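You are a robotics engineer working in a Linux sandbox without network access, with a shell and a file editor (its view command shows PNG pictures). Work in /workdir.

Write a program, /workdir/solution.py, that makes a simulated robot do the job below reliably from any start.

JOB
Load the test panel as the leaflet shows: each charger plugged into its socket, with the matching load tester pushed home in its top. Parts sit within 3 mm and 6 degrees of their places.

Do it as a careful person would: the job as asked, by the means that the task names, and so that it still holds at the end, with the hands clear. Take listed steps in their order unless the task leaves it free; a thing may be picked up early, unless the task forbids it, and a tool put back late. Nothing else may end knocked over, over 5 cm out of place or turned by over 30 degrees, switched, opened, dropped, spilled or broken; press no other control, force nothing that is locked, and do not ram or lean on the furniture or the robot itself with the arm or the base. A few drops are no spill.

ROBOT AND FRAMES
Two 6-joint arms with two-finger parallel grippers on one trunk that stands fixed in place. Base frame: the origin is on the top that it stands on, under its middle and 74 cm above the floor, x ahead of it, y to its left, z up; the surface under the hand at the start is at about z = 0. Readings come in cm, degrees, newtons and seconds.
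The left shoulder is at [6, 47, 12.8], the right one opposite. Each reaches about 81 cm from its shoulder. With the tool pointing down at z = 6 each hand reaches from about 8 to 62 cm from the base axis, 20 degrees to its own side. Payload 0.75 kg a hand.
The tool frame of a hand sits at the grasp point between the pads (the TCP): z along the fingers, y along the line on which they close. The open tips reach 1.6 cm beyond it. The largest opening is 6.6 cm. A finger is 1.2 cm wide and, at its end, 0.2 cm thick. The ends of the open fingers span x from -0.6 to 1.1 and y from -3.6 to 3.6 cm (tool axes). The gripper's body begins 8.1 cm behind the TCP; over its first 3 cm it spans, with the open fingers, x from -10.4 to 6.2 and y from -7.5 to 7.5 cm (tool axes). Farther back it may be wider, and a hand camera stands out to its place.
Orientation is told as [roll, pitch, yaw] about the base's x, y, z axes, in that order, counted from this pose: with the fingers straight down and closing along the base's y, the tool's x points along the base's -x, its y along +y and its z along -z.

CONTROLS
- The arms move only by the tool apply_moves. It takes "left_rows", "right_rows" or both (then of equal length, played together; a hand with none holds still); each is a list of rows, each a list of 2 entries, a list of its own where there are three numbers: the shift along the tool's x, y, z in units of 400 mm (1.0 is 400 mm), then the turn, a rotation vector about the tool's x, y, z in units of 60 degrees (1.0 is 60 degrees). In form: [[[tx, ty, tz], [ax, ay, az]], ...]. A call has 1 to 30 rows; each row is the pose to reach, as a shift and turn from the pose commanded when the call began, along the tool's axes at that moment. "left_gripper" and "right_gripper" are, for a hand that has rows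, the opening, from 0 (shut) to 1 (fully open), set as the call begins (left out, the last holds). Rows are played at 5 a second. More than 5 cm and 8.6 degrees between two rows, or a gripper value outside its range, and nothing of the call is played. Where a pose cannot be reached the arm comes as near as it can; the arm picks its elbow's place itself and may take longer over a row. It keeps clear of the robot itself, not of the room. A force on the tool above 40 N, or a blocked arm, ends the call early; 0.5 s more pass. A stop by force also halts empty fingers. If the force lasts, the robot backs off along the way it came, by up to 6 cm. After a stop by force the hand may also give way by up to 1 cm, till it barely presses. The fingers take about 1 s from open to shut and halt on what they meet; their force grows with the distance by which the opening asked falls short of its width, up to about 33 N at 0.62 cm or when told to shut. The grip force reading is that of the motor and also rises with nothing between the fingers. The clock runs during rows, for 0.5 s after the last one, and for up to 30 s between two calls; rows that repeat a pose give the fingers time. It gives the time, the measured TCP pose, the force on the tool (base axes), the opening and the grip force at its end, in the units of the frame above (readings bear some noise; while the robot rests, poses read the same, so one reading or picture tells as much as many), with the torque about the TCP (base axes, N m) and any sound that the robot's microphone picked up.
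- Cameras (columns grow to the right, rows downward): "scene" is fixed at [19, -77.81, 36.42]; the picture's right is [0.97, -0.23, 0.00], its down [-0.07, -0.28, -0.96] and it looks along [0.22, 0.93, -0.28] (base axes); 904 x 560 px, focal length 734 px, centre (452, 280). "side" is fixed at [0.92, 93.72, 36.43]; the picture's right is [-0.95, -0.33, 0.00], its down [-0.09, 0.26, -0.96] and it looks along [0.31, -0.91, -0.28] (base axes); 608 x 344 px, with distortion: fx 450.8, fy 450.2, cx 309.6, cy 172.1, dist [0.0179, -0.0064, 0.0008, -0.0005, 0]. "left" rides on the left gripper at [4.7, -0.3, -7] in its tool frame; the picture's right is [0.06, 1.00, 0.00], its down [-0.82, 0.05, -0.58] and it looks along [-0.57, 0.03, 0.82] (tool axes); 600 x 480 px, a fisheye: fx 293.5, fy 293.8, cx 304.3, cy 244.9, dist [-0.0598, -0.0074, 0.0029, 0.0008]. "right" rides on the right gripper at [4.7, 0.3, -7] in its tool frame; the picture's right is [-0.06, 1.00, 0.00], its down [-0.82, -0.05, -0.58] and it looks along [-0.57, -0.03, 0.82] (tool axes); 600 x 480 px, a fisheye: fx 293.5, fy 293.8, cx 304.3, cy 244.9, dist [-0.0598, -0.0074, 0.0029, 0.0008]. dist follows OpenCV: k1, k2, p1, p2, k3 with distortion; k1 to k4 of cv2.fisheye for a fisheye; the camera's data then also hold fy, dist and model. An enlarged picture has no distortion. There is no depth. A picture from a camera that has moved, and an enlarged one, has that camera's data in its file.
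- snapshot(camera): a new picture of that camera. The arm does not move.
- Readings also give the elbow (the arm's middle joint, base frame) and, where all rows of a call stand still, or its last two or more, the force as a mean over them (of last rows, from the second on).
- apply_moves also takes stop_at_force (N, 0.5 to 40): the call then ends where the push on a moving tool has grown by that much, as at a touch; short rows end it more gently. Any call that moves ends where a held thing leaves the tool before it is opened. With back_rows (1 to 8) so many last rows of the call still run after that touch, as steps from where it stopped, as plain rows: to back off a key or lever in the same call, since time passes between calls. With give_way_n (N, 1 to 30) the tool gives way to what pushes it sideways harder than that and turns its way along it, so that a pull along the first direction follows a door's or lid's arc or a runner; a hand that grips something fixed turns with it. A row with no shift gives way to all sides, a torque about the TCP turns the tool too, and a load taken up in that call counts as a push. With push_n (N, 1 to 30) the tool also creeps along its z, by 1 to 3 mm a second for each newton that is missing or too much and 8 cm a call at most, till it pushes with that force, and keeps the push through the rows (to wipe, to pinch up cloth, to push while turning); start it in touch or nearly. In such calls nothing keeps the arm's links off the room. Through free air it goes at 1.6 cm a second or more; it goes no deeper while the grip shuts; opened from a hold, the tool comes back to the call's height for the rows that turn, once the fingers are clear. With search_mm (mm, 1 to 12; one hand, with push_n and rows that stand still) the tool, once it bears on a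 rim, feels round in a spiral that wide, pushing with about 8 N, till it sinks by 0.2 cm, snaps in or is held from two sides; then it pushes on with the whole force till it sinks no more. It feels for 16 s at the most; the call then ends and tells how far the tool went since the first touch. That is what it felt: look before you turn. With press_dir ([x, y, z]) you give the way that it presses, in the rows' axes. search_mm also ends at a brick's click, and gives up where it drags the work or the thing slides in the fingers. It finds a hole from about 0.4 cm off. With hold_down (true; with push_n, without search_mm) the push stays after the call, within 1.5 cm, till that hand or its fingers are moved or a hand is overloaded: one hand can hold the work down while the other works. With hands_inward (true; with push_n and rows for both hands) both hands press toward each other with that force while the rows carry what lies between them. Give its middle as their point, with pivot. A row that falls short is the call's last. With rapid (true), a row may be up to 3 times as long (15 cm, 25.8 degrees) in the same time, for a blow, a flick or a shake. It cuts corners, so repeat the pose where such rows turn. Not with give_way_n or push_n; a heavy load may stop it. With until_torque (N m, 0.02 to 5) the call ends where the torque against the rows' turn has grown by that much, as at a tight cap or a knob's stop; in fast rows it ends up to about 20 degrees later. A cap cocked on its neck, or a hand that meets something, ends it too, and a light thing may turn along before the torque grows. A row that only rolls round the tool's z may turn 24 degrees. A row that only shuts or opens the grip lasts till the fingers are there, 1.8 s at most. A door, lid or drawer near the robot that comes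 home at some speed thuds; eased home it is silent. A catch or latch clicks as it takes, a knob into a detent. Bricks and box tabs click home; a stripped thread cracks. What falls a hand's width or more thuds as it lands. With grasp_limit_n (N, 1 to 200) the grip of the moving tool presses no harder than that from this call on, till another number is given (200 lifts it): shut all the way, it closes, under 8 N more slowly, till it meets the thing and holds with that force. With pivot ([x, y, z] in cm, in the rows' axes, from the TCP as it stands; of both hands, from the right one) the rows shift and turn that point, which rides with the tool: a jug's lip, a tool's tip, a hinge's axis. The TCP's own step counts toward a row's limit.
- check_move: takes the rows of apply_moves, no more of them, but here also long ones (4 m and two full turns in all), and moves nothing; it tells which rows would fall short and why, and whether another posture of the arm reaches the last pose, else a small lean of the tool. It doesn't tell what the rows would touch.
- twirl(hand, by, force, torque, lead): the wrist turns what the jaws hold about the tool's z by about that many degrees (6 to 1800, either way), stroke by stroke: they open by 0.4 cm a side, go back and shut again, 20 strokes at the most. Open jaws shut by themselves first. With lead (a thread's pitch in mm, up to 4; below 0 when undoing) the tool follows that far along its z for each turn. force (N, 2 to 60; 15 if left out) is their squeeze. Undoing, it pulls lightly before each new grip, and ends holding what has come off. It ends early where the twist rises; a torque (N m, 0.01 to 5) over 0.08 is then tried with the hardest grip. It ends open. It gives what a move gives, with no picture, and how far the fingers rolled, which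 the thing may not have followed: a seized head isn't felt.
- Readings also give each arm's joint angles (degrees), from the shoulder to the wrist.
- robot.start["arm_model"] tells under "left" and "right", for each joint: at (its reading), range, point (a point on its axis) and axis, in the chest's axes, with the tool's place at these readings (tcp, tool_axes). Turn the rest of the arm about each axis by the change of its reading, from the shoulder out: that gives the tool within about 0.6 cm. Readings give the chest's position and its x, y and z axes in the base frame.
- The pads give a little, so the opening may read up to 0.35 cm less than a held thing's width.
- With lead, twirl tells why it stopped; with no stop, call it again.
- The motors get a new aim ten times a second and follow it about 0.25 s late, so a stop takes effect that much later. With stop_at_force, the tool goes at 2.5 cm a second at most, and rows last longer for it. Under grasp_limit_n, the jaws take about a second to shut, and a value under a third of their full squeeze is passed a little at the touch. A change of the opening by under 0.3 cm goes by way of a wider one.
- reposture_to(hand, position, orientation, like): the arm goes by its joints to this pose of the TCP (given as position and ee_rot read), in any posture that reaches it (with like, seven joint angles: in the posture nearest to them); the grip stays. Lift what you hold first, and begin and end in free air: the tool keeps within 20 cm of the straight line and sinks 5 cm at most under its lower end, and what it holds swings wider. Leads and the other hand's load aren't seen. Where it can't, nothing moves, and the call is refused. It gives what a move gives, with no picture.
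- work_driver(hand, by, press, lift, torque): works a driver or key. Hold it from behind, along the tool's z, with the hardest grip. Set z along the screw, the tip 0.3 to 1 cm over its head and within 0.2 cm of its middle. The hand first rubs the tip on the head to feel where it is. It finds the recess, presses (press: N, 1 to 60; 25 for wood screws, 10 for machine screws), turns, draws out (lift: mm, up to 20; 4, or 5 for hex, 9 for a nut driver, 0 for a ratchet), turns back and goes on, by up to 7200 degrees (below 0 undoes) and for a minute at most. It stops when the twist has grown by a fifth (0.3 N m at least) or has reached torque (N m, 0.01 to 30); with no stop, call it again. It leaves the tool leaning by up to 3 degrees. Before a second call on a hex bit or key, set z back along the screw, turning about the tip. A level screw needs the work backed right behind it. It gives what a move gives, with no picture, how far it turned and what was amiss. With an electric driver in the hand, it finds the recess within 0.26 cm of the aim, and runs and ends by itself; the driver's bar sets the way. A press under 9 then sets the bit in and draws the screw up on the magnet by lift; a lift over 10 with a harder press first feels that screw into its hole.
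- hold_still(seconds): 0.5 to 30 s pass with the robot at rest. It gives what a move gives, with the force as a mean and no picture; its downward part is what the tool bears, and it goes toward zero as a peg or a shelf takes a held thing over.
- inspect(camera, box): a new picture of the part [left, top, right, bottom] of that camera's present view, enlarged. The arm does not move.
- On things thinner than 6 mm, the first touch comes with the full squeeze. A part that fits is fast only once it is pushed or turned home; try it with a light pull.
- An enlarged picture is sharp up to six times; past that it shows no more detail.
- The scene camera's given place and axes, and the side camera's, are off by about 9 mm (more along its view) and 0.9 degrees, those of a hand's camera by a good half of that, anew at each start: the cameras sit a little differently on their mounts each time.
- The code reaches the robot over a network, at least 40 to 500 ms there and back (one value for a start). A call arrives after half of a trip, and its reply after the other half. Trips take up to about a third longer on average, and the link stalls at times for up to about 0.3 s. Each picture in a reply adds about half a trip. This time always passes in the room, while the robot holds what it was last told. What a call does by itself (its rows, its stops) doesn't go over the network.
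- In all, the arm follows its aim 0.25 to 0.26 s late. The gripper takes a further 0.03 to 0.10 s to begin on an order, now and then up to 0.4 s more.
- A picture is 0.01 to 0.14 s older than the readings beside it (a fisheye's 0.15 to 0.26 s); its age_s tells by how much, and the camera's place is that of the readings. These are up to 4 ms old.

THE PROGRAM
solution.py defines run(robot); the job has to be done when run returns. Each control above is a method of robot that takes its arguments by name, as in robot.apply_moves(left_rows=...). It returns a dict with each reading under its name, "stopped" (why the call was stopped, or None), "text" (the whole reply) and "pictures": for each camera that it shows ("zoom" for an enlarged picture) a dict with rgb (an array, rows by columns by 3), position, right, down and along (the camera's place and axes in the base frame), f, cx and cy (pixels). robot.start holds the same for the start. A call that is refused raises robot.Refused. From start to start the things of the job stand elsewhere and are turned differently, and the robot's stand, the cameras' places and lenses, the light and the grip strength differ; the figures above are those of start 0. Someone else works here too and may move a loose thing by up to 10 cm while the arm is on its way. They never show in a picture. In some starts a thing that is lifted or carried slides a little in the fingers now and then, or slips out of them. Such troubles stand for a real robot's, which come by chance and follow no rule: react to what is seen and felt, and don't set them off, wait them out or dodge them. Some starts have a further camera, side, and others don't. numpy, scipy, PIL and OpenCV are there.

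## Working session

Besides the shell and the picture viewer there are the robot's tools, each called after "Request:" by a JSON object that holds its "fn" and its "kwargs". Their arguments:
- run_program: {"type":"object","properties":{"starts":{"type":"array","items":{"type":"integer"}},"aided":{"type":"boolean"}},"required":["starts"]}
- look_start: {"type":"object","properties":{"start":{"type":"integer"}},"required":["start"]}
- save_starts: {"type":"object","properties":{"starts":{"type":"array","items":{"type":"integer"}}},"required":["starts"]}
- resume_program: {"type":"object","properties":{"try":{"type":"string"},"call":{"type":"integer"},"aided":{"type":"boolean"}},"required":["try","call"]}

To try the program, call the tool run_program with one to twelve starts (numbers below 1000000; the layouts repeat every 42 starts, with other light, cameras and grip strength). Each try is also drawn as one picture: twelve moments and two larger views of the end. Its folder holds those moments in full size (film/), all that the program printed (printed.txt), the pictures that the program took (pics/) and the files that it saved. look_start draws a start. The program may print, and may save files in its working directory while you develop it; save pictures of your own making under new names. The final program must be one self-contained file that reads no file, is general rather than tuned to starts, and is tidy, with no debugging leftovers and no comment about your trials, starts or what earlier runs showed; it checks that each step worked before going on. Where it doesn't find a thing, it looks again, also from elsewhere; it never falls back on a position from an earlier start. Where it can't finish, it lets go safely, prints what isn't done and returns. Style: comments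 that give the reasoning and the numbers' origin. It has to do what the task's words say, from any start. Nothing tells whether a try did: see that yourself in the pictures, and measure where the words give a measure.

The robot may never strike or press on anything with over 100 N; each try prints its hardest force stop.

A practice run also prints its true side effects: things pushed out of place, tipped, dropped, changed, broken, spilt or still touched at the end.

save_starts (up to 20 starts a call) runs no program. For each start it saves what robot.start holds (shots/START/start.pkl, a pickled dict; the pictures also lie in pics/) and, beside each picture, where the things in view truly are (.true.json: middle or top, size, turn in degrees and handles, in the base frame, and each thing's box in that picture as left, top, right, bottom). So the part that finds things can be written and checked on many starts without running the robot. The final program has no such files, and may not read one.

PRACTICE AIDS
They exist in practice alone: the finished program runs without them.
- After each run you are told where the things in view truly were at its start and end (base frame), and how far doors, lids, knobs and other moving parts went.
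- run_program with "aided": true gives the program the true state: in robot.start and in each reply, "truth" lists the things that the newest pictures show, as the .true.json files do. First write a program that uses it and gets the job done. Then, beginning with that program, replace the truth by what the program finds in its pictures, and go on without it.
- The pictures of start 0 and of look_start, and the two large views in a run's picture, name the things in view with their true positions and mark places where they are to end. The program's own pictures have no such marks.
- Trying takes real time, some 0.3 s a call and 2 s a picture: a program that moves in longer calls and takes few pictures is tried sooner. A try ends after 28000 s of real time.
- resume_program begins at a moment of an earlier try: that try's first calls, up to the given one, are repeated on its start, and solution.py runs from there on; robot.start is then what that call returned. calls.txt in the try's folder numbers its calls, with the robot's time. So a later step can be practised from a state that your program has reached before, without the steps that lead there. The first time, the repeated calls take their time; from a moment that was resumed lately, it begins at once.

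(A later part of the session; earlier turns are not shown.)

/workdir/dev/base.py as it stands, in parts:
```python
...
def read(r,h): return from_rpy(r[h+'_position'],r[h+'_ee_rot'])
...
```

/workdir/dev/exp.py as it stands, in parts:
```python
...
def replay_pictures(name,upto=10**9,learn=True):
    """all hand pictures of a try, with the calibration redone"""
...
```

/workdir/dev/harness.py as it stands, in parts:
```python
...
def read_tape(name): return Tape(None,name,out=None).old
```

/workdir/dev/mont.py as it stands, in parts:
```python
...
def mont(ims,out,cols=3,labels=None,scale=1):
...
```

```bash
cd /workdir; cat src/30_models.py src/40_arms.py
```

```text
# ---------------------------------------------------------------- the things' shapes

SOCKET_PITCH = np.array([9.0, 8.0])
DISC_RADIUS, HOLE_RADIUS, PIN_PITCH = 2.7, 0.3, 1.9
PANEL_HEIGHT = 5.0
PANEL_HALF = np.array([9.35, 12.85])
# Sockets 1 to 6 in the panel's frame, which sits in the middle of its top with x to the back row.
SOCKETS = [np.array([row / 2, column, 0]) * np.r_[SOCKET_PITCH, 0] for row in (1, -1) for column in (1, 0, -1)]


class Model:
    def likeness(self, picture, frame):
        """A function that rates colours as those of the thing's body, if it has such a colour."""
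        return None


class PanelModel(Model):
    def __init__(self, fine=True):
        self.fine = fine

    def edges(self, eye):
        edges = Edges(eye, 0.3)
        for socket in SOCKETS:
            edges.circle(socket, DISC_RADIUS, BRIGHT)
            for side in (-1, 1) if self.fine else ():
                edges.circle(socket + side * PIN_PITCH / 2 * Y, HOLE_RADIUS, DARK)
        return edges.table()


class FingersModel(Model):
    """Three straight edges of each finger as its own camera sees them, in the tool's frame."""

    LINES = np.array([[[0.86, 0.20, 1.11], [1.75, 1.78, -2.51], [1, 1, 0]],
                      [[0.65, 0.00, 1.65], [0.00, -0.02, 1.61], [0, -1, 0]],
                      [[-0.20, 0.01, 1.33], [-2.04, 0.52, -3.58], [0, -1, 0]]])

    def __init__(self, gap):
        self.gap = gap

    def edges(self, eye):
        edges = Edges(eye, 0.12)
        for mirror in ((1, 1, 1), (1, -1, 1)):
            for a, b, outward in self.LINES:
                edges.line((a + self.gap / 2 * Y) * mirror, (b + self.gap / 2 * Y) * mirror, outward * mirror, DARK)
        return edges.table()


# A finger as two convex pieces, the blade and the knuckle; y counts from the pad.
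FINGER = [np.array([[0.8, 0, 1.65], [0.8, 0.15, 1.65], [-0.1, 0, 1.62], [-0.1, 0.15, 1.62],
                    [-2.7, 0.7, -5.35], [-2.7, 2.6, -5.35], [2.0, 2.25, -3.55], [2.0, 0.5, -3.55]]),
          np.array([[x, y, z] for y in (0.6, 2.75) for x, z in
                    ((2.0, -3.55), (2.65, -4.3), (2.7, -5.1), (1.9, -6.0), (1.9, -8.1), (-2.2, -8.1), (-2.7, -5.35))])]
FINGER_SOLIDS = [[Solid(piece * (1, side, 1)) for piece in FINGER] for side in (-1, 1)]


def finger_solids(tool, gap):
    return [piece.at(tool @ shift(0, side * gap / 2, 0))
            for side, pieces in zip((-1, 1), FINGER_SOLIDS) for piece in pieces]


class PartModel(Model):
    """A charger or a tester. Its frame sits in the middle of its body and, once it is seated,
    has the panel's axes: x across its thickness, y across its width, z up."""

    def __init__(self, colour, half, radius, stem):
        self.colour, self.half, self.radius, self.stem = colour, np.array(half), radius, stem[2]
        self.body = box(-self.half, self.half)
        self.core = box(0.1 - self.half, self.half - 0.1)
        self.tip = -(self.half[2] + self.stem) * Z
        self.pieces = [self.body, box(self.tip - np.multiply(stem, (1, 1, 0)), self.tip + stem)]
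        self.points = np.concatenate([piece.points for piece in self.pieces])
        self.skin = np.array([p for p in itertools.product((-1, -0.7, -0.35, 0, 0.35, 0.7, 1), repeat=3)
                              if np.sum(np.abs(p) == 1) == 1]) * self.half

    def edges(self, eye):
        outline, marks = Edges(eye), Edges(eye, 0.08)
        outline.block(np.zeros(3), self.half, self.radius, BODY)
        self.add_marks(marks)
        rows = marks.table()
        return np.concatenate([outline.table(), rows[~self.core.hides(eye, rows[:, :3], 0.05)]])

    def likeness(self, picture, frame):
        points = self.skin[~self.core.hides(apply(inverse(frame), picture.eye), self.skin)]
        points = apply(frame, points)
        points = points[picture.shows(points)]
        if len(points) < 5:
            return None
        colours = picture.sample(picture.project(points))
        typical = colours[PAINTS[self.colour](colours) > 0.5]
        hue, level = tint(np.median(typical if len(typical) > 4 else colours, 0))

        def rate(rgb):
            other_hue, other_level = tint(rgb)
            slack = 0.14 + 0.3 * norm(hue)
            return np.exp(-0.5 * (norm(other_hue - hue) / slack) ** 2 - 0.5 * ((other_level - level) / 0.75) ** 2)
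        return rate


class ChargerModel(PartModel):
    kind = "charger"
    PORT = np.array([0.37, 0.76])

    def __init__(self, colour):
        super().__init__(colour, (1.4, 2.2, 2.5), 0.4, (0.2, 1.15, 1.9))

    def add_marks(self, edges):
        edges.rectangle(self.half[2] * Z, self.PORT[0] * X, self.PORT[1] * Y,
                        BRIGHT if self.colour == "black" else DARK)
        edges.spacing = 0.2
        for side in (-1, 1):
            edges.rod(self.tip + side * PIN_PITCH / 2 * Y + 0.95 * Z, Z, 0.7, 0.2, ANY)


class TesterModel(PartModel):
    kind = "tester"
    PLUG = np.array([0.225, 0.6])
    LABEL = (1.35, 0.8, 0.55)

    def __init__(self, colour):
        super().__init__(colour, (0.65, 1.1, 2.6), 0.2, (*self.PLUG, 0.9))

    def add_marks(self, edges):
        height, half_width, half_height = self.LABEL
        for side in (-1, 1):
            edges.rectangle(height * Z + side * self.half[0] * X, half_width * Y, side * half_height * Z, DARK)
        edges.block(self.tip + self.stem / 2 * Z, np.r_[self.PLUG, self.stem / 2], 0.03, ANY)


def ramp(value, low, high):
    return np.clip((value - low) / (high - low), 0, 1)


def lead(rgb, a, b):
    """By how much colour channel a exceeds channel b, as a log ratio."""
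    return np.log((rgb[..., a] + 12.0) / (rgb[..., b] + 12.0))


PAINTS = {
    "green": lambda c: np.minimum(ramp(lead(c, 1, 2), 0.35, 0.65), ramp(lead(c, 1, 0), 0.1, 0.25)),
    "white": lambda c: np.minimum(ramp(norm(tint(c)[0]), 0.24, 0.14), ramp(c.mean(-1), 90, 140)),
    "black": lambda c: np.minimum(ramp(norm(tint(c)[0]), 0.24, 0.14), ramp(c.mean(-1), 75, 50)),
    "red": lambda c: ramp(lead(c, 0, 1), 0.4, 0.7),
    "yellow": lambda c: np.minimum(ramp(lead(c, 1, 2), 0.5, 0.8), ramp(lead(c, 0, 1), -0.15, -0.02)),
    "blue": lambda c: np.minimum(ramp(lead(c, 2, 0), 0.45, 0.75), ramp(lead(c, 2, 1), 0.15, 0.3)),
}

# ---------------------------------------------------------------- the arms

# Link lengths as robot.start["arm_model"] gives them: the elbow lies 30 cm up and 6 cm forward of
# the shoulder, the forearm is 30 cm long, and the three wrist axes meet 20 cm behind the TCP.
UPPER_ARM, FOREARM, WRIST = np.array([6.0, 0, 30.0]), 30.0, 20.0
HAND_DOWN = np.diag([-1.0, 1.0, -1.0])
FLANGE = turn(-90 * Y) @ HAND_DOWN
# The joints' ranges less a reserve for sag. The elbow stays bent and the wrist bent one way, which
# keeps the arm off its singular postures and gives each pose exactly one set of joint angles.
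JOINT_LOW = np.array([-150, -95, 24, -165, 14, -168])
JOINT_HIGH = np.array([150, 66, 168, 165, 121, 168])
OPEN = 6.6

# The gripper behind the fingers, measured in side views: rail, hand camera, the unused camera
# housing on the other side, motor and wrist.
HAND_SOLIDS = [box((-2.7, -7.5, -10.8), (2.7, 7.5, -8.1)),
               box((2.7, -1.3, -9.9), (6.3, 1.3, -6.9)),
               Solid([(x, y, z) for y in (-2.6, 2.6) for x, z in
                      ((-10.5, -10.4), (-11.9, -12.9), (-7.6, -14.8), (-3.5, -14.0), (-3.5, -12.0))]),
               box((-4.0, -2.6, -14.5), (2.4, 2.6, -9.3)),
               box((-3.3, -3.3, -22.5), (3.3, 3.3, -14.5))]


def surface_points(solid, spacing):
    """Points spread over a solid's surface."""
    points = []
    for a, b, c in solid.points[ConvexHull(solid.points).simplices]:
        count = int(max(norm(a - b), norm(b - c), norm(c - a)) / spacing * 2) + 1
        points += [a + (b - a) * i / count + (c - a) * j / count
                   for i in range(count + 1) for j in range(count + 1 - i)]
    points = np.array(points)
    _, first = np.unique(np.floor(points / spacing), axis=0, return_index=True)
    return np.unique(np.concatenate([solid.points, points[first]]), axis=0)


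HAND_POINTS = np.concatenate([surface_points(solid, size) for solid, size in zip(HAND_SOLIDS, (1.5, 1.3, 1.5, 2.5, 2.5))])
FINGER_POINTS = np.concatenate([surface_points(solid, size) for solid, size in zip(FINGER_SOLIDS[1], (0.8, 1.4))])


def finger_points(gap):
    points = FINGER_POINTS + gap / 2 * Y
    return np.concatenate([points, points * (1, -1, 1)])


def gripper_solids(tool, gap):
    return finger_solids(tool, gap) + [solid.at(tool) for solid in HAND_SOLIDS]


class Chain:
    """Closed-form kinematics of one arm."""

    def __init__(self, start, hand):
        model = start["arm_model"][hand]
        self.shoulder = np.add(model["point"][1], start["chest position"])
        self.sense = np.sign(model["axis"][0][2])  # the arms' turning joints are mirrored

    def links(self, joints):
        """The elbow's place, the wrist's place and the tool's pose."""
        q = np.moveaxis(joints, -1, 0)[..., None]
        axes = turn(self.sense * q[0] * Z) @ turn(q[1] * Y)
        elbow = self.shoulder + axes @ UPPER_ARM
        axes = axes @ turn((q[2] - 90) * Y)
        wrist = elbow + FOREARM * axes[..., 0]
        axes = axes @ turn(self.sense * q[3] * X) @ turn(q[4] * Y) @ turn(self.sense * q[5] * X) @ FLANGE
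        return elbow, wrist, pose(axes, wrist + WRIST * axes[..., 2])

    def forward(self, joints):
        return self.links(joints)[2]

    def solve(self, tools):
        """Joint angles for a pose or a stack of poses; beyond its reach the arm is taken as straight."""
        wrist = tools[..., :3, 3] - WRIST * tools[..., :3, 2] - self.shoulder
        upper, crook, span = norm(UPPER_ARM), np.arctan2(UPPER_ARM[0], UPPER_ARM[2]), norm(wrist)
        swing = np.arctan2(wrist[..., 1], wrist[..., 0])
        at_shoulder = np.arccos(np.clip((upper ** 2 + span ** 2 - FOREARM ** 2) / (2 * upper * span), -1, 1))
        at_elbow = np.arccos(np.clip((upper ** 2 + FOREARM ** 2 - span ** 2) / (2 * upper * FOREARM), -1, 1))
        lean = np.arctan2(norm(wrist[..., :2]), wrist[..., 2]) - at_shoulder - crook
        bend = np.pi - at_elbow + crook
        dip = lean + bend - np.pi / 2
        ahead = np.stack([np.cos(swing) * np.cos(dip), np.sin(swing) * np.cos(dip), -np.sin(dip)], -1)
        side = np.stack([-np.sin(swing), np.cos(swing), 0 * swing], -1)
        m = np.stack([ahead, side, np.cross(ahead, side)], -2) @ tools[..., :3, :3] @ FLANGE.T
        return np.degrees(np.stack([self.sense * swing, lean, bend,
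                                    self.sense * np.arctan2(m[..., 1, 0], -m[..., 2, 0]),
                                    np.arccos(np.clip(m[..., 0, 0], -1, 1)),
                                    self.sense * np.arctan2(m[..., 0, 1], m[..., 0, 2])], -1))


class Calibration:
    """A least-squares estimate of what is off at this start.

    The arms' true poses differ from their readings by a steady offset in each joint, and each hand
    camera sits a little off its mount. Every picture of the panel tells about both, and about the
    panel's place; a handful from different postures bring the model to about 1 mm.
    """

    # For each arm six joint offsets and its camera's twist, then the panel's x, y, z and yaw.
    SPREAD = np.array(2 * ([1.5, 1.0, 1.0, 3.0, 2.5, 2.5] + [0.5] * 6) + [100, 100, 0.1, 30])

    def __init__(self):
        self.values, self.knows_panel = np.zeros(len(self.SPREAD)), False
        self.sightings, self.misfit = [], 0.0

    def offsets(self, hand):
        return self.values[..., 12 * HANDS.index(hand):][..., :6]

    def mount(self, hand):
        return from_twist(self.values[..., 12 * HANDS.index(hand):][..., 6:12])

    def panel(self):
        return pose(turn(self.values[..., 27:] * Z), self.values[..., 24:27] + PANEL_HEIGHT * Z)

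    def add(self, miss, noise):
        """Take in a sighting, unless it is at odds with the rest; miss() is its disagreement with the values."""
        sightings = self.sightings + [(miss, np.linalg.inv(np.linalg.cholesky(noise)))]
        before = values = self.values
        for _ in range(3):
            self.values = values + 0.01 * np.eye(len(values) + 1, len(values), -1)  # as they are, and each one nudged
            errors = np.hstack([self.values / self.SPREAD] + [miss() @ scale.T for miss, scale in sightings])
            values = values - np.linalg.lstsq((errors[1:] - errors[0]).T / 0.01, errors[0], rcond=None)[0]
        misfit = errors[0] @ errors[0]
        if misfit > self.misfit + 60:  # ten times what six good numbers add
            self.values = before
            return False
        self.values, self.sightings, self.misfit = values, sightings, misfit
        return True
```

```bash
cd /workdir; cat src/50_motion.py
```

```text
# ---------------------------------------------------------------- moving among things

class Setback(Exception):
    """A step did not go as planned; the robot takes a new look and tries again."""


class Part:
    """A charger or a tester, where it was last seen, and the socket at which it is seated, if any."""

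    def __init__(self, model, frame):
        self.model, self.frame, self.socket = model, frame, None

    def __str__(self):
        return f"{self.model.colour} {self.model.kind}"

    @property
    def place(self):
        return self.frame[:3, 3]

    def solids(self):
        return [piece.at(self.frame) for piece in self.model.pieces]


class Bench:
    """What is known to stand on the bench."""

    # Until the things are found, all room counts as taken up to the leaflet's height, and from a little
    # beyond where the hands start.
    UNSEEN = 27.0

    def __init__(self, calibration, shoulders):
        self.calibration, self.floor = calibration, self.UNSEEN
        self.furniture, self.parts = {"wall": box((58, -150, 0), (99, 150, 150))}, []
        # The trunk's foot with its post, which leans back, and each arm's plate, turret and shoulder.
        self.robot = [column((0, 0), 5.6, 6), column((0, 0), 4, 14), bar(np.array([0, 0, 12]), np.array([-27, 0, 62]), 3)]
        for x, y, _ in shoulders:
            self.robot += [column((x, y), 10, 1.2), column((x, y), 6.6, 8), column((x, y), 5, 16)]

    def panel_solid(self):
        return box(np.r_[-PANEL_HALF, -PANEL_HEIGHT], np.r_[PANEL_HALF, 0]).at(self.calibration.panel())

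    def solids(self, without=()):
        solids = self.robot + list(self.furniture.values())
        if self.calibration.knows_panel:
            solids.append(self.panel_solid())
        return solids + [solid for part in self.parts if part not in without for solid in part.solids()]


class Arm:
    """One arm. Its callers speak of true poses; it turns them into rows and works off the sag."""

    # About how far, in cm, a degree of each joint carries the hand.
    SWEEP = np.array([0.8, 0.8, 0.7, 0.35, 0.35, 0.22])
    # The fingers are known and placed better than the rest, so they may come this much closer to things.
    FINGER_ALLOWANCE = 0.6
    # The arm trails its aim by a quarter of a second and cuts corners, hence this berth on longer ways.
    BERTH = 2.5

    def __init__(self, robot, hand, bench, senses):
        self.robot, self.hand, self.bench, self.senses = robot, hand, bench, senses
        self.calibration, self.chain = bench.calibration, Chain(robot.start, hand)
        self.side = np.sign(self.chain.shoulder[1])
        self.aim = self.read_pose()  # the pose last commanded, in the readings' frame
        self.nominal_eye = inverse(self.aim) @ Picture(robot.start["pictures"][hand]).frame
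        self.part, self.hold = None, None  # what it holds, and that thing's pose in the tool's frame
        self.other = None

    # -- what it reads

    def reading(self, name):
        return self.senses[f"{self.hand}_{name}"]

    def read_pose(self):
        angles = Rotation.from_euler("xyz", self.reading("ee_rot"), degrees=True)
        return pose(angles.as_matrix() @ HAND_DOWN, self.reading("position"))

    @property
    def gap(self):
        return self.reading("finger_gap")

    @property
    def eye(self):
        return self.nominal_eye @ self.calibration.mount(self.hand)

    def true_joints(self, read_pose):
        return self.chain.solve(read_pose) + self.calibration.offsets(self.hand)

    @property
    def joints(self):
        return self.true_joints(self.read_pose())

    @property
    def tool(self):
        return self.chain.forward(self.joints)

    @property
    def lag(self):
        """By how much each joint's aim lies beyond where sag and friction have left it."""
        return self.chain.solve(self.aim) - self.joints

    # -- where it can go

    def reserve(self, joints):
        """How far the true joint angles keep from their limits."""
        read = joints - self.calibration.offsets(self.hand)
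        return np.minimum(read - JOINT_LOW, JOINT_HIGH - read).min(-1)

    def solids(self):
        elbow, wrist, tool = self.chain.links(self.joints)
        return gripper_solids(tool, self.gap) + [bar(self.chain.shoulder, elbow, 3.5), bar(elbow, wrist, 3.2)]

    def room(self, joints, solids, gap, load=None, limit=5.0):
        """For a stack of postures, how far the arm and its load keep from the solids, the bench and itself."""
        elbow, wrist, tools = self.chain.links(joints)
        tips = finger_points(gap) if load is None else np.concatenate([finger_points(gap), load])
        hand = apply(tools, HAND_POINTS)
        forearm = elbow[:, None] + np.linspace(0, 1, 11)[:, None] * (wrist - elbow)[:, None]
        upper, reach = unit(elbow - self.chain.shoulder)[:, None], hand - self.chain.shoulder
        least = norm(reach - upper * np.clip(np.sum(reach * upper, -1), 0, 30)[..., None]).min(1) - 4.5
        for points, girth in ((apply(tools, tips), -self.FINGER_ALLOWANCE), (hand, 0), (forearm, 4)):
            gaps = np.minimum(least_clearance(points, solids, limit + girth), points[..., 2].min(1) - self.bench.floor)
            least = np.minimum(least, gaps - girth)
        # A small thing's corner could slip between the hand's points, so corners are tried the other way round.
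        spikes = np.concatenate([solid.points for solid in solids])
        spikes = spikes[norm(spikes[:, None] - tools[::3, :3, 3]).min(1) < 30]
        if len(spikes):
            least = np.minimum(least, least_clearance(apply(inverse(tools), spikes), HAND_SOLIDS, limit))
        return least

    def raised(self, joints, rise, back=0.0):
        """The posture with the hand drawn back along its fingers and lifted, and pulled in if it must be."""
        tool = moved(self.chain.forward(joints) @ shift(0, 0, -back), rise * Z)
        wrist = apply(tool, -WRIST * Z) - self.chain.shoulder
        allowed = np.sqrt(max(58.0 ** 2 - wrist[2] ** 2, 1))
        tool = moved(tool, -unit(wrist * (1, 1, 0)) * max(norm(wrist[:2]) - allowed, 0))
        offsets = self.calibration.offsets(self.hand)
        return np.clip(self.chain.solve(tool), JOINT_LOW + offsets, JOINT_HIGH + offsets)

    def route(self, goal):
        """A clear way to the goal's joint angles, as closely spaced postures with the room round each.

        It is the shortest way through a few lifted and a few scattered postures; legs are tested only
        when a way needs them. Near its ends it may be as tight as the ends themselves are.
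        """
        solids = self.bench.solids(without=[self.part]) + self.other.solids()
        load = None if self.part is None else apply(self.hold, self.part.model.points)
        ends = np.array([self.joints, goal])
        end_room, end_places = self.room(ends, solids, self.gap, load), self.chain.forward(ends)[:, :3, 3]
        nodes = list(ends) + [self.raised(end, *lift) for end in ends
                              for lift in ((3, 0), (7, 0), (13, 0), (22, 0), (1, 6), (9, 9))]
        dice = np.random.default_rng(0)
        nodes += [self.raised(ends[0] + dice.random(6) * (goal - ends[0]) + dice.normal(0, 12, 6), dice.uniform(8, 30))
                  for _ in range(30)]
        nodes = np.array(nodes)
        lengths = norm((nodes[:, None] - nodes) * self.SWEEP) + 2
        legs = {}
        for _ in range(150):
            total, before = dijkstra(lengths, indices=0, return_predecessors=True)
            if np.isinf(total[1]):
                break
            way = [1]
            while way[0] != 0:
                way.insert(0, before[way[0]])
            for a, b in zip(way, way[1:]):
                if (a, b) not in legs:
                    postures = np.linspace(nodes[a], nodes[b], int(lengths[a, b] / 1.5) + 2)
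                    room = self.room(postures, solids, self.gap, load)
                    away = norm(self.chain.forward(postures)[:, None, :3, 3] - end_places)
                    needed = np.minimum((end_room - 0.25 + 0.3 * np.maximum(away - 6, 0)).min(1), self.BERTH)
                    if np.any(room < needed):
                        lengths[a, b] = np.inf
                        break
                    legs[a, b] = postures, room
            else:
                return [np.concatenate(pieces) for pieces in zip(*(legs[pair] for pair in zip(way, way[1:])))]
        raise Setback(f"the {self.hand} arm finds no clear way")

    # -- moving

    def play(self, aims, **options):
        """Send commanded poses as rows. Returns why the robot stopped early, if it did."""
        for first in range(0, len(aims), 30):
            batch = aims[first:first + 30]
            twists = [to_twist(inverse(self.aim) @ aim) for aim in batch]
            rows = [[(twist[:3] / 40).tolist(), (twist[3:] / 60).tolist()] for twist in twists]
            self.senses.update(self.robot.apply_moves(**{f"{self.hand}_rows": rows}, **options))
            self.aim = batch[-1]
            if self.senses["stopped"] or "push_n" in options or apart(self.aim, self.read_pose())[0] > 4:
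                self.aim = self.read_pose()  # the robot has chosen a new aim near where it is
            if self.senses["stopped"]:
                return self.senses["stopped"]
        return None

    def follow(self, postures, pace, rest=0, **options):
        """Go through closely spaced postures at a pace in cm a row, with the lag that is seen now.

        Rows are at most 4.5 cm and 8 degrees apart, a little inside what the robot takes.
        """
        aims = self.chain.forward(postures + self.lag)
        distance, angle = apart(aims[1:], aims[:-1])
        pace = np.broadcast_to(pace, len(aims))[1:]
        clock = np.r_[0, np.cumsum(np.maximum(distance / pace, angle / np.minimum(7.5, 3.5 * pace)) + 1e-6)]
        ticks = np.linspace(0, clock[-1], int(clock[-1]) + 2)[1:]
        rows = np.column_stack([np.interp(ticks, clock, joint) for joint in postures.T])
        aims = list(self.chain.forward(rows + self.lag))
        return self.play(aims + aims[-1:] * rest, **options)

    def slide(self, target, pace=1.0, rest=0, **options):
        """Move the TCP in a straight line. Returns why the robot stopped early, if it did."""
        line = between(self.tool, target, np.linspace(0, 1, 8))
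        return self.follow(self.chain.solve(line), pace, rest, **options)

    def travel(self, goal, rest=0):
        """Go to a posture on a clear way, slowly where it is tight."""
        postures, room = self.route(goal)
        pace = np.clip(0.8 * ndimage.minimum_filter1d(room, 5), 0.8, 4.0 if self.part is None else 3.0)
        stopped = self.follow(postures, pace, rest)
        if stopped:
            raise Setback(stopped)

    def park(self):
        """Wait high up by the own shoulder, out of the other arm's way."""
        goal = self.chain.solve(pose(HAND_DOWN, (27, 50 * self.side, 34)))
        if norm((goal - self.joints) * self.SWEEP) > 8:
            self.travel(goal)

    def grip(self, gap, **options):
        return self.play([self.aim] * 2, **{f"{self.hand}_gripper": min(gap / OPEN, 1.0)}, **options)

    def wait(self, seconds):
        self.senses.update(self.robot.hold_still(seconds=seconds))

    # -- looking

    def vantage(self, target, direction, distance, roll=None, without=()):
        """A clear posture that sees the target from about that direction and distance, and how far off it is.

        The target is kept in the picture's upper half, where the fingers do not reach.
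        """
        ahead = axes_from(direction, (0.1, 1, 0.05))
        directions = np.array([ahead @ turn(around * Z) @ turn(off * X) @ Z for off in (0, 10, 20, 32, 45)
                               for around in range(0, 360 if off else 1, 45)])
        hiders = self.bench.solids(without)
        eyes = [(target + way * distance * factor, angle_between(way, direction) / 12 + 4 * abs(factor - 1))
                for way in directions for factor in (0.85, 1, 1.25, 1.6)]
        eyes = [(eye, miss) for eye, miss in eyes if not any(solid.hides(eye, target, -0.1) for solid in hiders)]
        if not eyes:
            return None, np.inf
        places, misses = map(np.array, zip(*eyes))
        rolls, lifts = np.meshgrid(np.arange(-165, 181, 30.0), (8.0, 22.0, 34.0))
        rolls, lifts = rolls.ravel(), lifts.ravel()
        cameras = pose(axes_from(target - places, (1, 0.01, -0.3)), places)[:, None] @ spin(Z, rolls) @ spin(X, -lifts)
        postures = self.chain.solve(cameras.reshape(-1, 4, 4) @ inverse(self.eye))
        misses = (misses[:, None] + np.abs(lifts - 22) / 20).ravel()
        costs = misses + norm((postures - self.joints) * self.SWEEP) / 60
        if roll is not None:
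            costs += np.abs(postures[:, 5] - roll) / 40
        solids = self.bench.solids() + self.other.solids()
        order = [index for index in np.argsort(costs) if self.reserve(postures[index]) > 3]
        for first in range(0, min(len(order), 900), 60):
            batch = np.array(order[first:first + 60])
            clear = batch[self.room(postures[batch], solids, self.gap, limit=3.5) > 3]
            if len(clear):
                return postures[clear[0]], misses[clear[0]]
        return None, np.inf

    def look(self, at=None, width=None):
        """A picture from this hand: the whole view, or so many cm of it round a point."""
        if at is None:
            data = self.robot.snapshot(camera=self.hand)["pictures"][self.hand]
        else:
            view = Picture(self.robot.start["pictures"][self.hand], self.tool @ self.eye)
            half = np.clip(view.focal[0] * np.arctan(width / 2 / norm(at - view.eye)), 45, 200)
            middle = np.clip(view.project(at), half + 2, view.size - half - 2)
            data = self.robot.inspect(camera=self.hand, box=[int(v) for v in np.r_[middle - half, middle + half]])
            data = data["pictures"]["zoom"]
        return self.picture(data)

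    def picture(self, data):
        picture = Picture(data)
        picture.read_tool = picture.frame @ inverse(self.nominal_eye)
        picture.arm, picture.gap, picture.others = self, self.gap, self.other.solids() + self.solids()[-2:]
        self.place(picture)
        return picture

    def place(self, picture):
        """Give a picture the camera pose that the calibration now implies."""
        picture.tool = self.chain.forward(self.true_joints(picture.read_tool))
        picture.frame = picture.tool @ self.eye
        picture.blockers = finger_solids(picture.tool, picture.gap) + picture.others

    def find_mount(self, picture):
        """Calibrate the camera on its mount by where it sees its own fingers."""
        tool, camera = picture.tool, picture.frame
        picture.blockers = []
        found = max((fit([picture], FingersModel(picture.gap), tool @ shift(dx, dy, 0), camera,
                         [1, 1, 1, 2, 2, 2], [0.6, 0.3, 0.15, 0.08], prior=tool)
                     for dx in (-0.8, 0, 0.8) for dy in (-0.6, 0, 0.6)), key=lambda result: result.support)
        seen = inverse(found.frame) @ camera
        if found.support > 0.5:
            self.calibration.add(lambda: to_twist(inverse(self.eye) @ seen),
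                                 found.covariance + np.diag([0.03 ** 2] * 3 + [0.1 ** 2] * 3))
        self.place(picture)
        return found.support > 0.5

    def learn(self, picture, panel_fit, pivot):
        """Calibrate by a picture in which the panel was fitted about the given pivot."""
        seen, pivot = (inverse(picture.frame) @ frame for frame in (panel_fit.frame, pivot))
        read = self.chain.solve(picture.read_tool)

        def miss():
            camera = self.chain.forward(read + self.calibration.offsets(self.hand)) @ self.eye
            return to_twist(inverse(pivot) @ inverse(camera) @ self.calibration.panel() @ inverse(seen) @ pivot)
        # What the model leaves unexplained is about 0.07 cm and 0.15 degrees.
        noise = 2 * panel_fit.covariance + np.diag([0.08 ** 2] * 3 + [0.17 ** 2] * 3)
        return self.calibration.add(miss, noise)
```

```bash
cd /workdir; cat src/60_finding.py src/70_looking.py; cat dev/load.py dev/harness.py dev/exp.py; cat solution.py
```

```text
# ---------------------------------------------------------------- finding things in pictures

BENCH_LOW, BENCH_HIGH = np.array([-8.0, -60.0]), np.array([72.0, 68.0])  # what the arms can reach of it


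def level_grid(low, high, height, cell):
    xs, ys = (np.arange(a, b, cell) for a, b in zip(low, high))
    return np.stack(np.meshgrid(xs, ys, [height], indexing="ij"), -1)[:, :, 0]


def lay_on(picture, points):
    """The picture's colours at an array of points, and whether it shows each."""
    return picture.sample(picture.project(points)), picture.shows(points.reshape(-1, 3)).reshape(points.shape[:-1])


def peaks(scores, count, spacing):
    """Indices of the highest local maxima."""
    tops = np.argwhere(scores == ndimage.maximum_filter(scores, spacing))
    found = []
    for top in tops[np.argsort(-scores[tuple(tops.T)])]:
        if all(np.any(np.abs(top - other) > np.divide(spacing, 2)) for other in found):
            found.append(top)
        if len(found) == count:
            break
    return [tuple(top) for top in found]


def guess_panel(picture):
    """Likely poses of the panel: where six discs, brighter than all their surroundings, make its pattern."""
    cell = 0.5
    grid = level_grid(BENCH_LOW, BENCH_HIGH, PANEL_HEIGHT, cell)
    colours, seen = lay_on(picture, grid)
    level = ndimage.uniform_filter(tint(colours)[1], 2)
    around = np.max([np.roll(level, np.rint(3.6 * way[:2] / cell).astype(int), (0, 1))
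                     for way in spin(Z, np.arange(0, 360, 45))[:, :3, 0]], 0)
    disc = ndimage.maximum_filter(np.clip(ndimage.uniform_filter(level, 7) - around, 0, 0.2) * seen, 3)
    yaws = np.arange(-40, 41, 4)
    scores = np.stack([sum(np.roll(disc, -np.rint(socket[:2] / cell).astype(int), (0, 1))
                           for socket in apply(spin(Z, yaw), SOCKETS)) for yaw in yaws], -1)
    scores = ndimage.gaussian_filter(scores, 1)
    return [pose(turn(yaws[k] * Z), grid[i, j]) for i, j, k in peaks(scores, 3, (12, 12, 41))]


# ---------------------------------------------------------------- looking round

def direction(azimuth, elevation):
    return turn(azimuth * Z) @ turn(-elevation * Y) @ X


class Scout:
    """Takes the hand cameras to good places and keeps the bench's model up to date."""

    def __init__(self, arms, bench):
        self.arms, self.bench, self.calibration = arms, bench, bench.calibration
        self.pictures = []  # the wide views of the survey

    def go_to_see(self, target, way, distance, arms=None, **wishes):
        """Bring the better placed camera to where it sees the target. Returns that arm, if there is one."""
        options = []
        for arm in arms or self.arms:
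            posture, miss = arm.vantage(target, way, distance, **wishes)
            if posture is not None:
                options.append((miss + norm(target - arm.chain.shoulder) / 30, arm.hand, arm, posture))
        if not options:
            return None
        _, _, arm, posture = min(options)
        arm.other.park()
        arm.travel(posture, rest=3)  # the rest lets the arm and the late picture come to a stand
        return arm

    def sight_panel(self, picture):
        """Fit the panel in a picture and calibrate by it. Tells whether that was possible."""
        calibration, pivot = self.calibration, pose(place=picture.tool[:3, 3])
        expected = calibration.panel()
        view = picture.among(self.bench.solids(), expected[:3, 3], 18)
        view.blockers = [solid for solid in view.blockers if solid.clearance(apply(expected, [-Z]))[0] > 0]
        found = Fit(expected)
        if calibration.knows_panel:
            found = fit([view], PanelModel(), expected, pivot, [1, 1, 1, 2, 2, 2], [0.8, 0.4, 0.2, 0.1])
        if found.support < 0.72 and self.bench.floor > 0:
            spread = [3, 3, 3, 5, 5, 5]
            rough = max((fit([picture], PanelModel(False), guess, pivot, spread, [1.5, 1, 0.5])
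                         for guess in guess_panel(picture)), key=lambda result: result.support * result.count)
            found = fit([picture], PanelModel(), rough.frame, pivot, spread, [0.4, 0.2, 0.1])
        if found.support < 0.65 or found.count < (120 if calibration.knows_panel else 380):
            return False
        if not calibration.knows_panel:
            calibration.values[-4:] = *found.frame[:2, 3], 0, heading(found.frame[:3, 0])
            calibration.knows_panel = True
        learnt = picture.arm.learn(picture, found, pivot)
        picture.arm.place(picture)
        return learnt

    def wide_view(self, target, way, distance, arms=None, **wishes):
        """Add a view to the survey. Tells whether it also served to calibrate the arm."""
        arm = self.go_to_see(target, way, distance, arms, **wishes)
        if arm is None:
            return False
        self.pictures.append(arm.look())
        return self.sight_panel(self.pictures[-1])

    def calibrate(self):
        """Find the panel and learn from it how each arm and camera is off."""
        for arm in self.arms:
            if not arm.find_mount(arm.picture(arm.robot.start["pictures"][arm.hand])):
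                arm.grip(OPEN)
                arm.find_mount(arm.look())
            stopped = arm.slide(arm.chain.forward(arm.raised(arm.joints, max(34 - arm.tool[2, 3], 1))), 3.0)
            if stopped:
                raise Setback(stopped)
        for arm in self.arms:
            for x, y in ((27, 0), (30, 18), (18, 8), (42, 5), (30, -15)):
                if not self.calibration.knows_panel:
                    self.wide_view(np.array([x, y * arm.side, 5]), direction(90 * arm.side, 65), 42, [arm])
            if not self.calibration.knows_panel:
                continue
            # Views from differing sides and with the wrist rolled far both ways tell the joints' offsets apart.
            views = ((90, 55, 0), (140, 50, 100), (60, 60, -80), (110, 80, -130), (170, 50, 30),
                     (100, 45, 130), (70, 70, 60), (130, 65, -40))
            good = 0
            for azimuth, elevation, roll in views:
                if good < 5:
                    good += self.wide_view(self.calibration.panel()[:3, 3], direction(azimuth * arm.side, elevation),
                                           38, [arm], roll=roll)
            if good < 3:
                raise Setback(f"the {arm.hand} camera does not make out the panel")
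        if not self.calibration.knows_panel:
            raise Setback("the panel is not to be seen")

    def sweep(self, slant=0):
        """Wide views from above that cover the bench from several sides."""
        for x, y in ((14, -25), (42, -25), (46, 0), (48, 22), (46, 46), (28, 50), (18, 32), (12, 12)):
            self.wide_view(np.array([x, y, 0.0]), direction(60 * slant + 4 * y, 88 - 12 * slant), 42)
        for picture in self.pictures:
            picture.arm.place(picture)
import os
os.environ["OPENBLAS_NUM_THREADS"]="1"; os.environ["OMP_NUM_THREADS"]="1"
import glob,pickle,sys,time,json
sys.path.insert(0,'/workdir/dev')
for _f in sorted(glob.glob('/workdir/src/*.py')): exec(compile(open(_f).read(),_f,'exec'))
from mont import mont
np.set_printoptions(precision=2,suppress=True,linewidth=170)
def readpose(r,h): return pose(Rotation.from_euler('xyz',r[h+'_ee_rot'],degrees=True).as_matrix()@np.diag([-1.,1,-1]),r[h+'_position'])
def draw(pic,items,gamma=.7,crop=None,scale=1):
    im=(255*(pic.rgb/255)**gamma).astype(np.uint8)
    if scale!=1: im=cv2.resize(im,None,fx=scale,fy=scale,interpolation=cv2.INTER_CUBIC)
    allp=[]
    for k,(m,T) in enumerate(items):
        rows=m.edges(apply(inverse(T),pic.eye)); P=apply(T,rows[:,:3]); ok=pic.shows(P); uv=(pic.project(P)+.5)*scale-.5
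        if k==0: allp=uv
        for (u,v),o in zip(uv,ok):
            if 0<=u<im.shape[1]-1 and 0<=v<im.shape[0]-1: im[int(round(v)),int(round(u))]=(255,0,255) if o else (0,120,255)
    if crop:
        c=(allp.min(0)+allp.max(0))/2; im=cv2.getRectSubPix(im,(crop,crop),(float(round(c[0])+.5),float(round(c[1])+.5)))
    return im
def truth(s):
    th={}
    for f in glob.glob(f'/workdir/shots/{s%42}/pics/*.true.json'):
        for t in json.load(open(f))['things']: th[(t['name'],tuple(t['centre']))]=t
    return list(th.values())
cv2.setNumThreads(1)
# records every call so that a try can be replayed offline or resumed
import pickle,zlib,os,json,glob
class Tape:
    def __init__(s,robot=None,source=None,upto=0,out='tape.pkl'):
        s.robot=robot; s.seen=[]; s.n=0; s.old=[]; s.upto=upto
        if source:
            with open(glob.glob(f'/workdir/runs/{source}*')[0]+'/tape.pkl','rb') as f:
                while True:
                    try: s.old.append(pickle.load(f))
                    except Exception: break
        s.f=open(out,'wb') if out else None
        s.start=s.old[0][2] if source else robot.start
        s.Refused=robot.Refused if robot else type('Refused',(Exception,),{})
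        s.put(('start',{},s.start))
    def put(s,e):
        if s.f: pickle.dump(e,s.f); s.f.flush()
        s.seen.append((e[0],e[1],{"truth":e[2].get("truth")} if isinstance(e[2],dict) else e[2]))
    def __getattr__(s,name):
        def call(**kw):
            s.n+=1
            if s.old and (s.n<=s.upto or s.robot is None):
                if s.n>=len(s.old): raise SystemExit('end of tape')
                e=s.old[s.n]
                if e[0]!=name: raise SystemExit(f'tape diverged at {s.n}: {e[0]} vs {name}')
            else:
                try: e=(name,kw,getattr(s.robot,name)(**kw))
                except s.Refused as x: e=(name,kw,str(x))
            s.put(e)
            if isinstance(e[2],str): raise s.Refused(e[2])
            return e[2]
        return call
def read_tape(name): return Tape(None,name,out=None).old
# helpers for the aided experiments
from harness import Tape
def rig(robot):
    cal=Calibration(); senses=dict(robot.start); bench=Bench(cal,[Chain(robot.start,h).shoulder for h in HANDS])
    arms=[Arm(robot,h,bench,senses) for h in HANDS]; arms[0].other,arms[1].other=arms[1],arms[0]
    return cal,bench,arms,Scout(arms,bench)
def replay_pictures(name,upto=10**9,learn=True):
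    """all hand pictures of a try, with the calibration redone"""
    robot=Tape(None,name,out=None); cal,bench,arms,scout=rig(robot); senses=arms[0].senses; pics=[]; hands=dict(zip(HANDS,arms))
    for a in arms: a.find_mount(a.picture(robot.start['pictures'][a.hand]))
    for i,(n,kw,r) in enumerate(robot.old[1:upto],1):
        if isinstance(r,str): continue
        if n in ('snapshot','inspect'):
            if kw['camera'] not in HANDS: continue
            p=hands[kw['camera']].picture(list(r['pictures'].values())[0]); p.call=i; pics.append(p)
            if n=='snapshot':
                scout.pictures.append(p)
                if learn: scout.sight_panel(p)
        elif n!='check_move': senses.update(r)
    for p in pics: p.arm.place(p)
    return cal,bench,arms,scout,pics,robot
def all_truth(entries):
    th=[]
    for n,kw,r in entries:
        for t in (r.get('truth') or []) if isinstance(r,dict) else []:
            if not any(t['name']==u['name'] and norm(np.subtract(t['centre'],u['centre']))<1.5 for u in th): th.append(t)
    return th
def quiet():
    f=open('log.txt','w')
    def p(*a):
        import builtins; builtins.print(*a,file=f,flush=True)
    globals()['print']=p
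exec(open('/workdir/dev/load.py').read()); exec(open('/workdir/dev/exp.py').read())
def run(robot):
    quiet(); robot=Tape(robot); cal,bench,arms,scout=rig(robot)
    scout.calibrate(); scout.sweep(); print('survey',robot.n,arms[0].senses['time_s'],cal.values[24:],cal.misfit)
    th=all_truth(robot.seen); P=cal.panel(); lf=[t for t in th if t['name']=='leaflet'][0]; F=shift(*lf['centre'][:2],0)@spin(Z,lf['yaw']+90)
    bench.furniture={'tray':box((-6.5,-10,-5),(6.5,10,-1.8)).at(P@shift(4,27.5,0)),'rack':box((-5.7,-8,-5),(5.7,8,1.8)).at(P@shift(4,-26.5,0)),
       'leaflet':Solid([(x,y,z) for y in (-21,21) for x,z in ((-9.7,0),(3,26.6),(9.7,26.6),(9.7,0))]).at(F),'wall':box((11,-150,0),(50,150,150)).at(shift(F[0,3],0,0))}
    ch=[t for t in th if 'charger' in t['name']]; bench.floor=0
    for t in ch:
        p=Part(ChargerModel('white'),shift(*t['centre'])); bench.parts.append(p); t['part']=p
    c=apply(F,(-6.5,-12,7.5)); a=scout.go_to_see(c+F[:3,:3]@(-2,0,1),F[:3,:3]@direction(180,42),27)
    if a: print('leaflet',robot.n); a.look(); a.look(c,22)
    for t in sorted(ch,key=lambda t:t['centre'][1]):
        c=np.array(t['centre']); side=1 if c[1]>-3 else -1; az=heading(np.array([6,47*side,0])-c)
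        for way in (direction(az,85),direction(az+50,50),direction(az-50,50)):
            try: a=scout.go_to_see(c,way,24,without=[t['part']])
            except Setback as e: print('setback',e); continue
            if a: p=a.look(c,15); print('charger',robot.n,c,a.hand,round(float(angle_between(p.eye-c,way))),norm(p.eye-c).round())
            else: print('none')
    c=apply(P,(4,-26.5,2.2))
    for way in (direction(200,55),direction(-70,60)):
        a=scout.go_to_see(c,way,26)
        if a: a.look(c,22); scout.sight_panel(a.look())
    print('end',arms[0].senses['time_s'],time.process_time())
```

```bash
cd /workdir; cat runs/016_start0/log.txt; ls runs/016_start0 runs/016_start0/pics | head -80; cat dev/mont.py; python3 -c "
import json
print(json.dumps(json.load(open('shots/0/pics/000_scene.true.json')))[:3000])"
```

```text
survey 43 92.5 [33.1   1.42  0.08  0.35] 42.96079266876256
leaflet 45
charger 50 [50.6 12.4  1.4] left 1 24.0
charger 52 [50.6 12.4  1.4] left 3 23.0
charger 54 [50.6 12.4  1.4] left 3 25.0
charger 56 [43.7 16.   3.3] left 2 22.0
charger 58 [43.7 16.   3.3] left 0 24.0
charger 60 [43.7 16.   3.3] left 0 24.0
charger 62 [22.2 26.7  1.4] left 0 25.0
charger 64 [22.2 26.7  1.4] left 0 24.0
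charger 66 [22.2 26.7  1.4] left 0 24.0
charger 68 [50.8 32.   1.4] left 1 25.0
charger 70 [50.8 32.   1.4] left 3 23.0
charger 72 [50.8 32.   1.4] left 1 23.0
charger 74 [22.1 40.2  1.4] left 0 24.0
charger 76 [22.1 40.2  1.4] left 1 24.0
charger 78 [22.1 40.2  1.4] left 1 24.0
charger 80 [40.3 48.   1.4] left 1 24.0
charger 82 [40.3 48.   1.4] left 2 24.0
charger 84 [40.3 48.   1.4] left 1 24.0
end 189.1 21.055216746
runs/016_start0:
calls.txt
film
film.png
log.txt
pics
printed.txt
solution.py
tape.pkl

runs/016_start0/pics:
000_left.json
000_left.png
000_right.json
000_right.png
000_scene.json
000_scene.png
000_side.json
000_side.png
006_left.json
006_left.png
009_left.json
009_left.png
011_left.json
011_left.png
014_left.json
014_left.png
016_left.json
016_left.png
019_left.json
019_left.png
023_right.json
023_right.png
025_right.json
025_right.png
028_right.json
028_right.png
030_right.json
030_right.png
033_right.json
033_right.png
035_right.json
035_right.png
038_right.json
038_right.png
040_right.json
040_right.png
044_left.json
044_left.png
047_left.json
047_left.png
049_left.json
049_left.png
052_left.json
052_left.png
054_left.json
054_left.png
058_right.json
058_right.png
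059_zoom.json
059_zoom.png
063_zoom.json
063_zoom.png
066_zoom.json
066_zoom.png
068_zoom.json
068_zoom.png
071_zoom.json
071_zoom.png
073_zoom.json
073_zoom.png
076_zoom.json
076_zoom.png
078_zoom.json
078_zoom.png
080_zoom.json
080_zoom.png
083_zoom.json
083_zoom.png
085_zoom.json
import sys
from PIL import Image, ImageDraw
def mont(ims,out,cols=3,labels=None,scale=1):
    ims=[Image.fromarray(i) if not hasattr(i,'save') else i for i in ims]
    if scale!=1: ims=[i.resize((int(i.width*scale),int(i.height*scale)),Image.LANCZOS) for i in ims]
    w=max(i.width for i in ims);h=max(i.height for i in ims)
    W=Image.new('RGB',(w*min(cols,len(ims)),h*((len(ims)+cols-1)//cols)))
    for k,i in enumerate(ims):
        W.paste(i,((k%cols)*w,(k//cols)*h))
        ImageDraw.Draw(W).text(((k%cols)*w+3,(k//cols)*h+3),str(labels[k] if labels else k),fill=(255,255,0))
    W.save(out)
if __name__=='__main__':
    mont([Image.open(f).convert('RGB') for f in sys.argv[4:]],sys.argv[1],int(sys.argv[2]),[f.split('/')[-1] for f in sys.argv[4:]],float(sys.argv[3]))
{"time_s": 0.0, "things": [{"name": "white fast charger", "centre": [22.2, 26.7, 1.4], "size": [4.4, 2.8, 6.9], "yaw": -155.0, "tilt": 90, "foot_top_z": [0.0, 2.8], "box": [275, 301, 317, 331]}, {"name": "yellow load tester", "centre": [40.6, -30.8, 3.8], "size": [2.2, 1.3, 6.1], "yaw": -90.0, "tilt": 0, "foot_top_z": [0.7, 6.8], "box": [568, 457, 595, 522]}, {"name": "black fast charger", "centre": [50.6, 12.4, 1.4], "size": [4.4, 2.8, 6.9], "yaw": 94.0, "tilt": 90, "foot_top_z": [0.0, 2.8], "box": [492, 313, 547, 344]}, {"name": "red load tester", "centre": [40.6, -20.2, 3.8], "size": [2.2, 1.3, 6.1], "yaw": -90.0, "tilt": 0, "foot_top_z": [0.7, 6.8], "box": [522, 399, 544, 454]}, {"name": "green fast charger", "centre": [50.8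, 32.0, 1.4], "size": [4.4, 2.8, 6.9], "yaw": -20.0, "tilt": 90, "foot_top_z": [0.0, 2.8], "box": [464, 278, 493, 303]}, {"name": "blue load tester", "centre": [40.6, -25.5, 3.8], "size": [2.2, 1.3, 6.1], "yaw": -90.0, "tilt": 0, "foot_top_z": [0.7, 6.8], "box": [543, 426, 567, 485]}, {"name": "green fast charger", "centre": [40.3, 48.0, 1.4], "size": [4.4, 2.8, 6.9], "yaw": 68.0, "tilt": 90, "foot_top_z": [0.0, 2.8], "box": [376, 259, 418, 275]}, {"name": "blue load tester", "centre": [33.4, -25.5, 3.8], "size": [2.2, 1.3, 6.1], "yaw": -90.0, "tilt": 0, "foot_top_z": [0.7, 6.8], "box": [460, 438, 482, 499]}, {"name": "white fast charger", "centre": [22.1, 40.2, 1.4], "size": [4.4, 2.8, 6.9], "yaw": -31.0, "tilt": 90, "foot_top_z": [0.0, 2.8], "box": [272, 280, 310, 305]}, {"name": "yellow load tester", "centre": [33.4, -30.8, 3.8], "size": [2.2, 1.3, 6.1], "yaw": -90.0, "tilt": 0, "foot_top_z": [0.7, 6.8], "box": [478, 471, 503, 539]}, {"name": "black fast charger", "centre": [43.7, 16.0, 3.3], "size": [4.4, 2.8, 6.9], "yaw": 179.0, "tilt": 17, "foot_top_z": [-0.4, 7.0], "box": [445, 286, 480, 326]}, {"name": "red load tester", "centre": [33.4, -20.2, 3.8], "size": [2.2, 1.3, 6.1], "yaw": -90.0, "tilt": 0, "foot_top_z": [0.7, 6.8], "box": [444, 410, 464, 466]}, {"name": "leaflet", "centre": [66.6, 1.6, 13.3], "size": [42.0, 19.3, 26.5], "yaw": -89.0, "tilt": 0, "foot_top_z": [0.0, 26.5], "box": [534, 128, 859, 443]}]}
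```

View /workdir/start0/pics/000_scene.png

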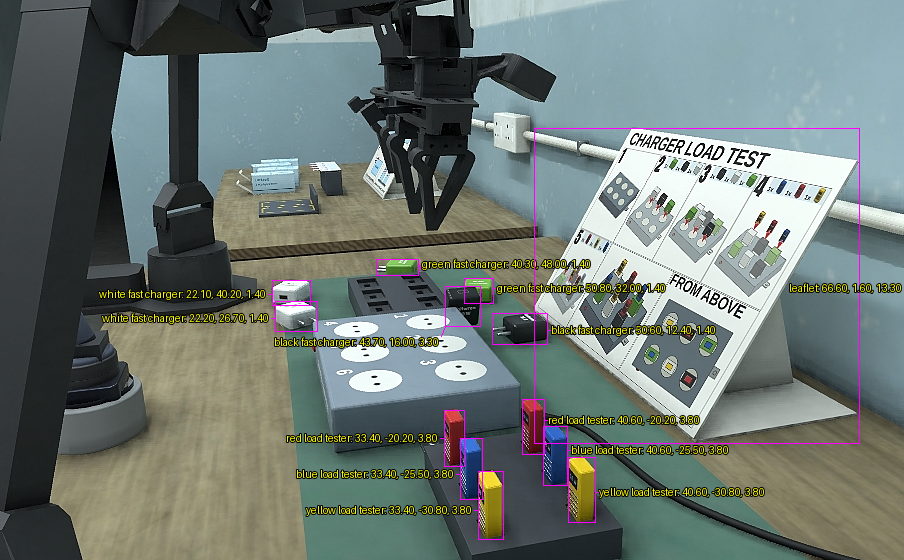

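```bash
cd /workdir; mkdir -p tmp; cat > dev/cache.py <<'E'
exec(open('/workdir/dev/load.py').read()); exec(open('/workdir/dev/exp.py').read())
ST=[0,1,2,9,11,18,21,30,35,38,40,41]
def load(s,run='016'):
    cal,bench,arms,scout,pics,robot=replay_pictures(f'{run}_start{s}/',learn=True) if False else replay_pictures(f'{run}_start{s}')
    return cal,bench,arms,scout,pics,robot
E
sed -i "s#glob.glob(f'/workdir/runs/{source}\*')\[0\]#(glob.glob(f'/workdir/runs/{source}')+glob.glob(f'/workdir/runs/{source}*'))[0]#" dev/harness.py; grep glob.glob dev/harness.py
cat > dev/t15.py <<'E'
exec(open('/workdir/dev/cache.py').read())
ims=[]
for s in ST:
    old=read_tape(f'016_start{s}')
    z=[r['pictures']['zoom']['rgb'] for n,kw,r in old[1:] if n=='inspect'][0]
    ims.append(z); print(s,z.shape)
mont(ims,'tmp/a.png',4,ST,0.6)
E
python3 dev/t15.py
```

```text
            with open((glob.glob(f'/workdir/runs/{source}')+glob.glob(f'/workdir/runs/{source}*'))[0]+'/tape.pkl','rb') as f:Traceback (most recent call last):
  File "/workdir/dev/t15.py", line 4, in <module>
    old=read_tape(f'016_start{s}')
        ^^^^^^^^^
NameError: name 'read_tape' is not defined
```

View /workdir/tmp/a.png

```text
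The path /workdir/tmp/a.png does not exist. Please provide a valid path.
```

```bash
cd /workdir; sed -i 's/^from harness import Tape/from harness import Tape,read_tape/' dev/exp.py; python3 dev/t15.py
```

```text
0 (600, 600, 3)
1 (600, 600, 3)
2 (600, 600, 3)
9 (600, 600, 3)
11 (600, 600, 3)
18 (600, 600, 3)
21 (600, 600, 3)
30 (600, 600, 3)
35 (600, 600, 3)
38 (600, 600, 3)
40 (600, 600, 3)
41 (600, 600, 3)
```

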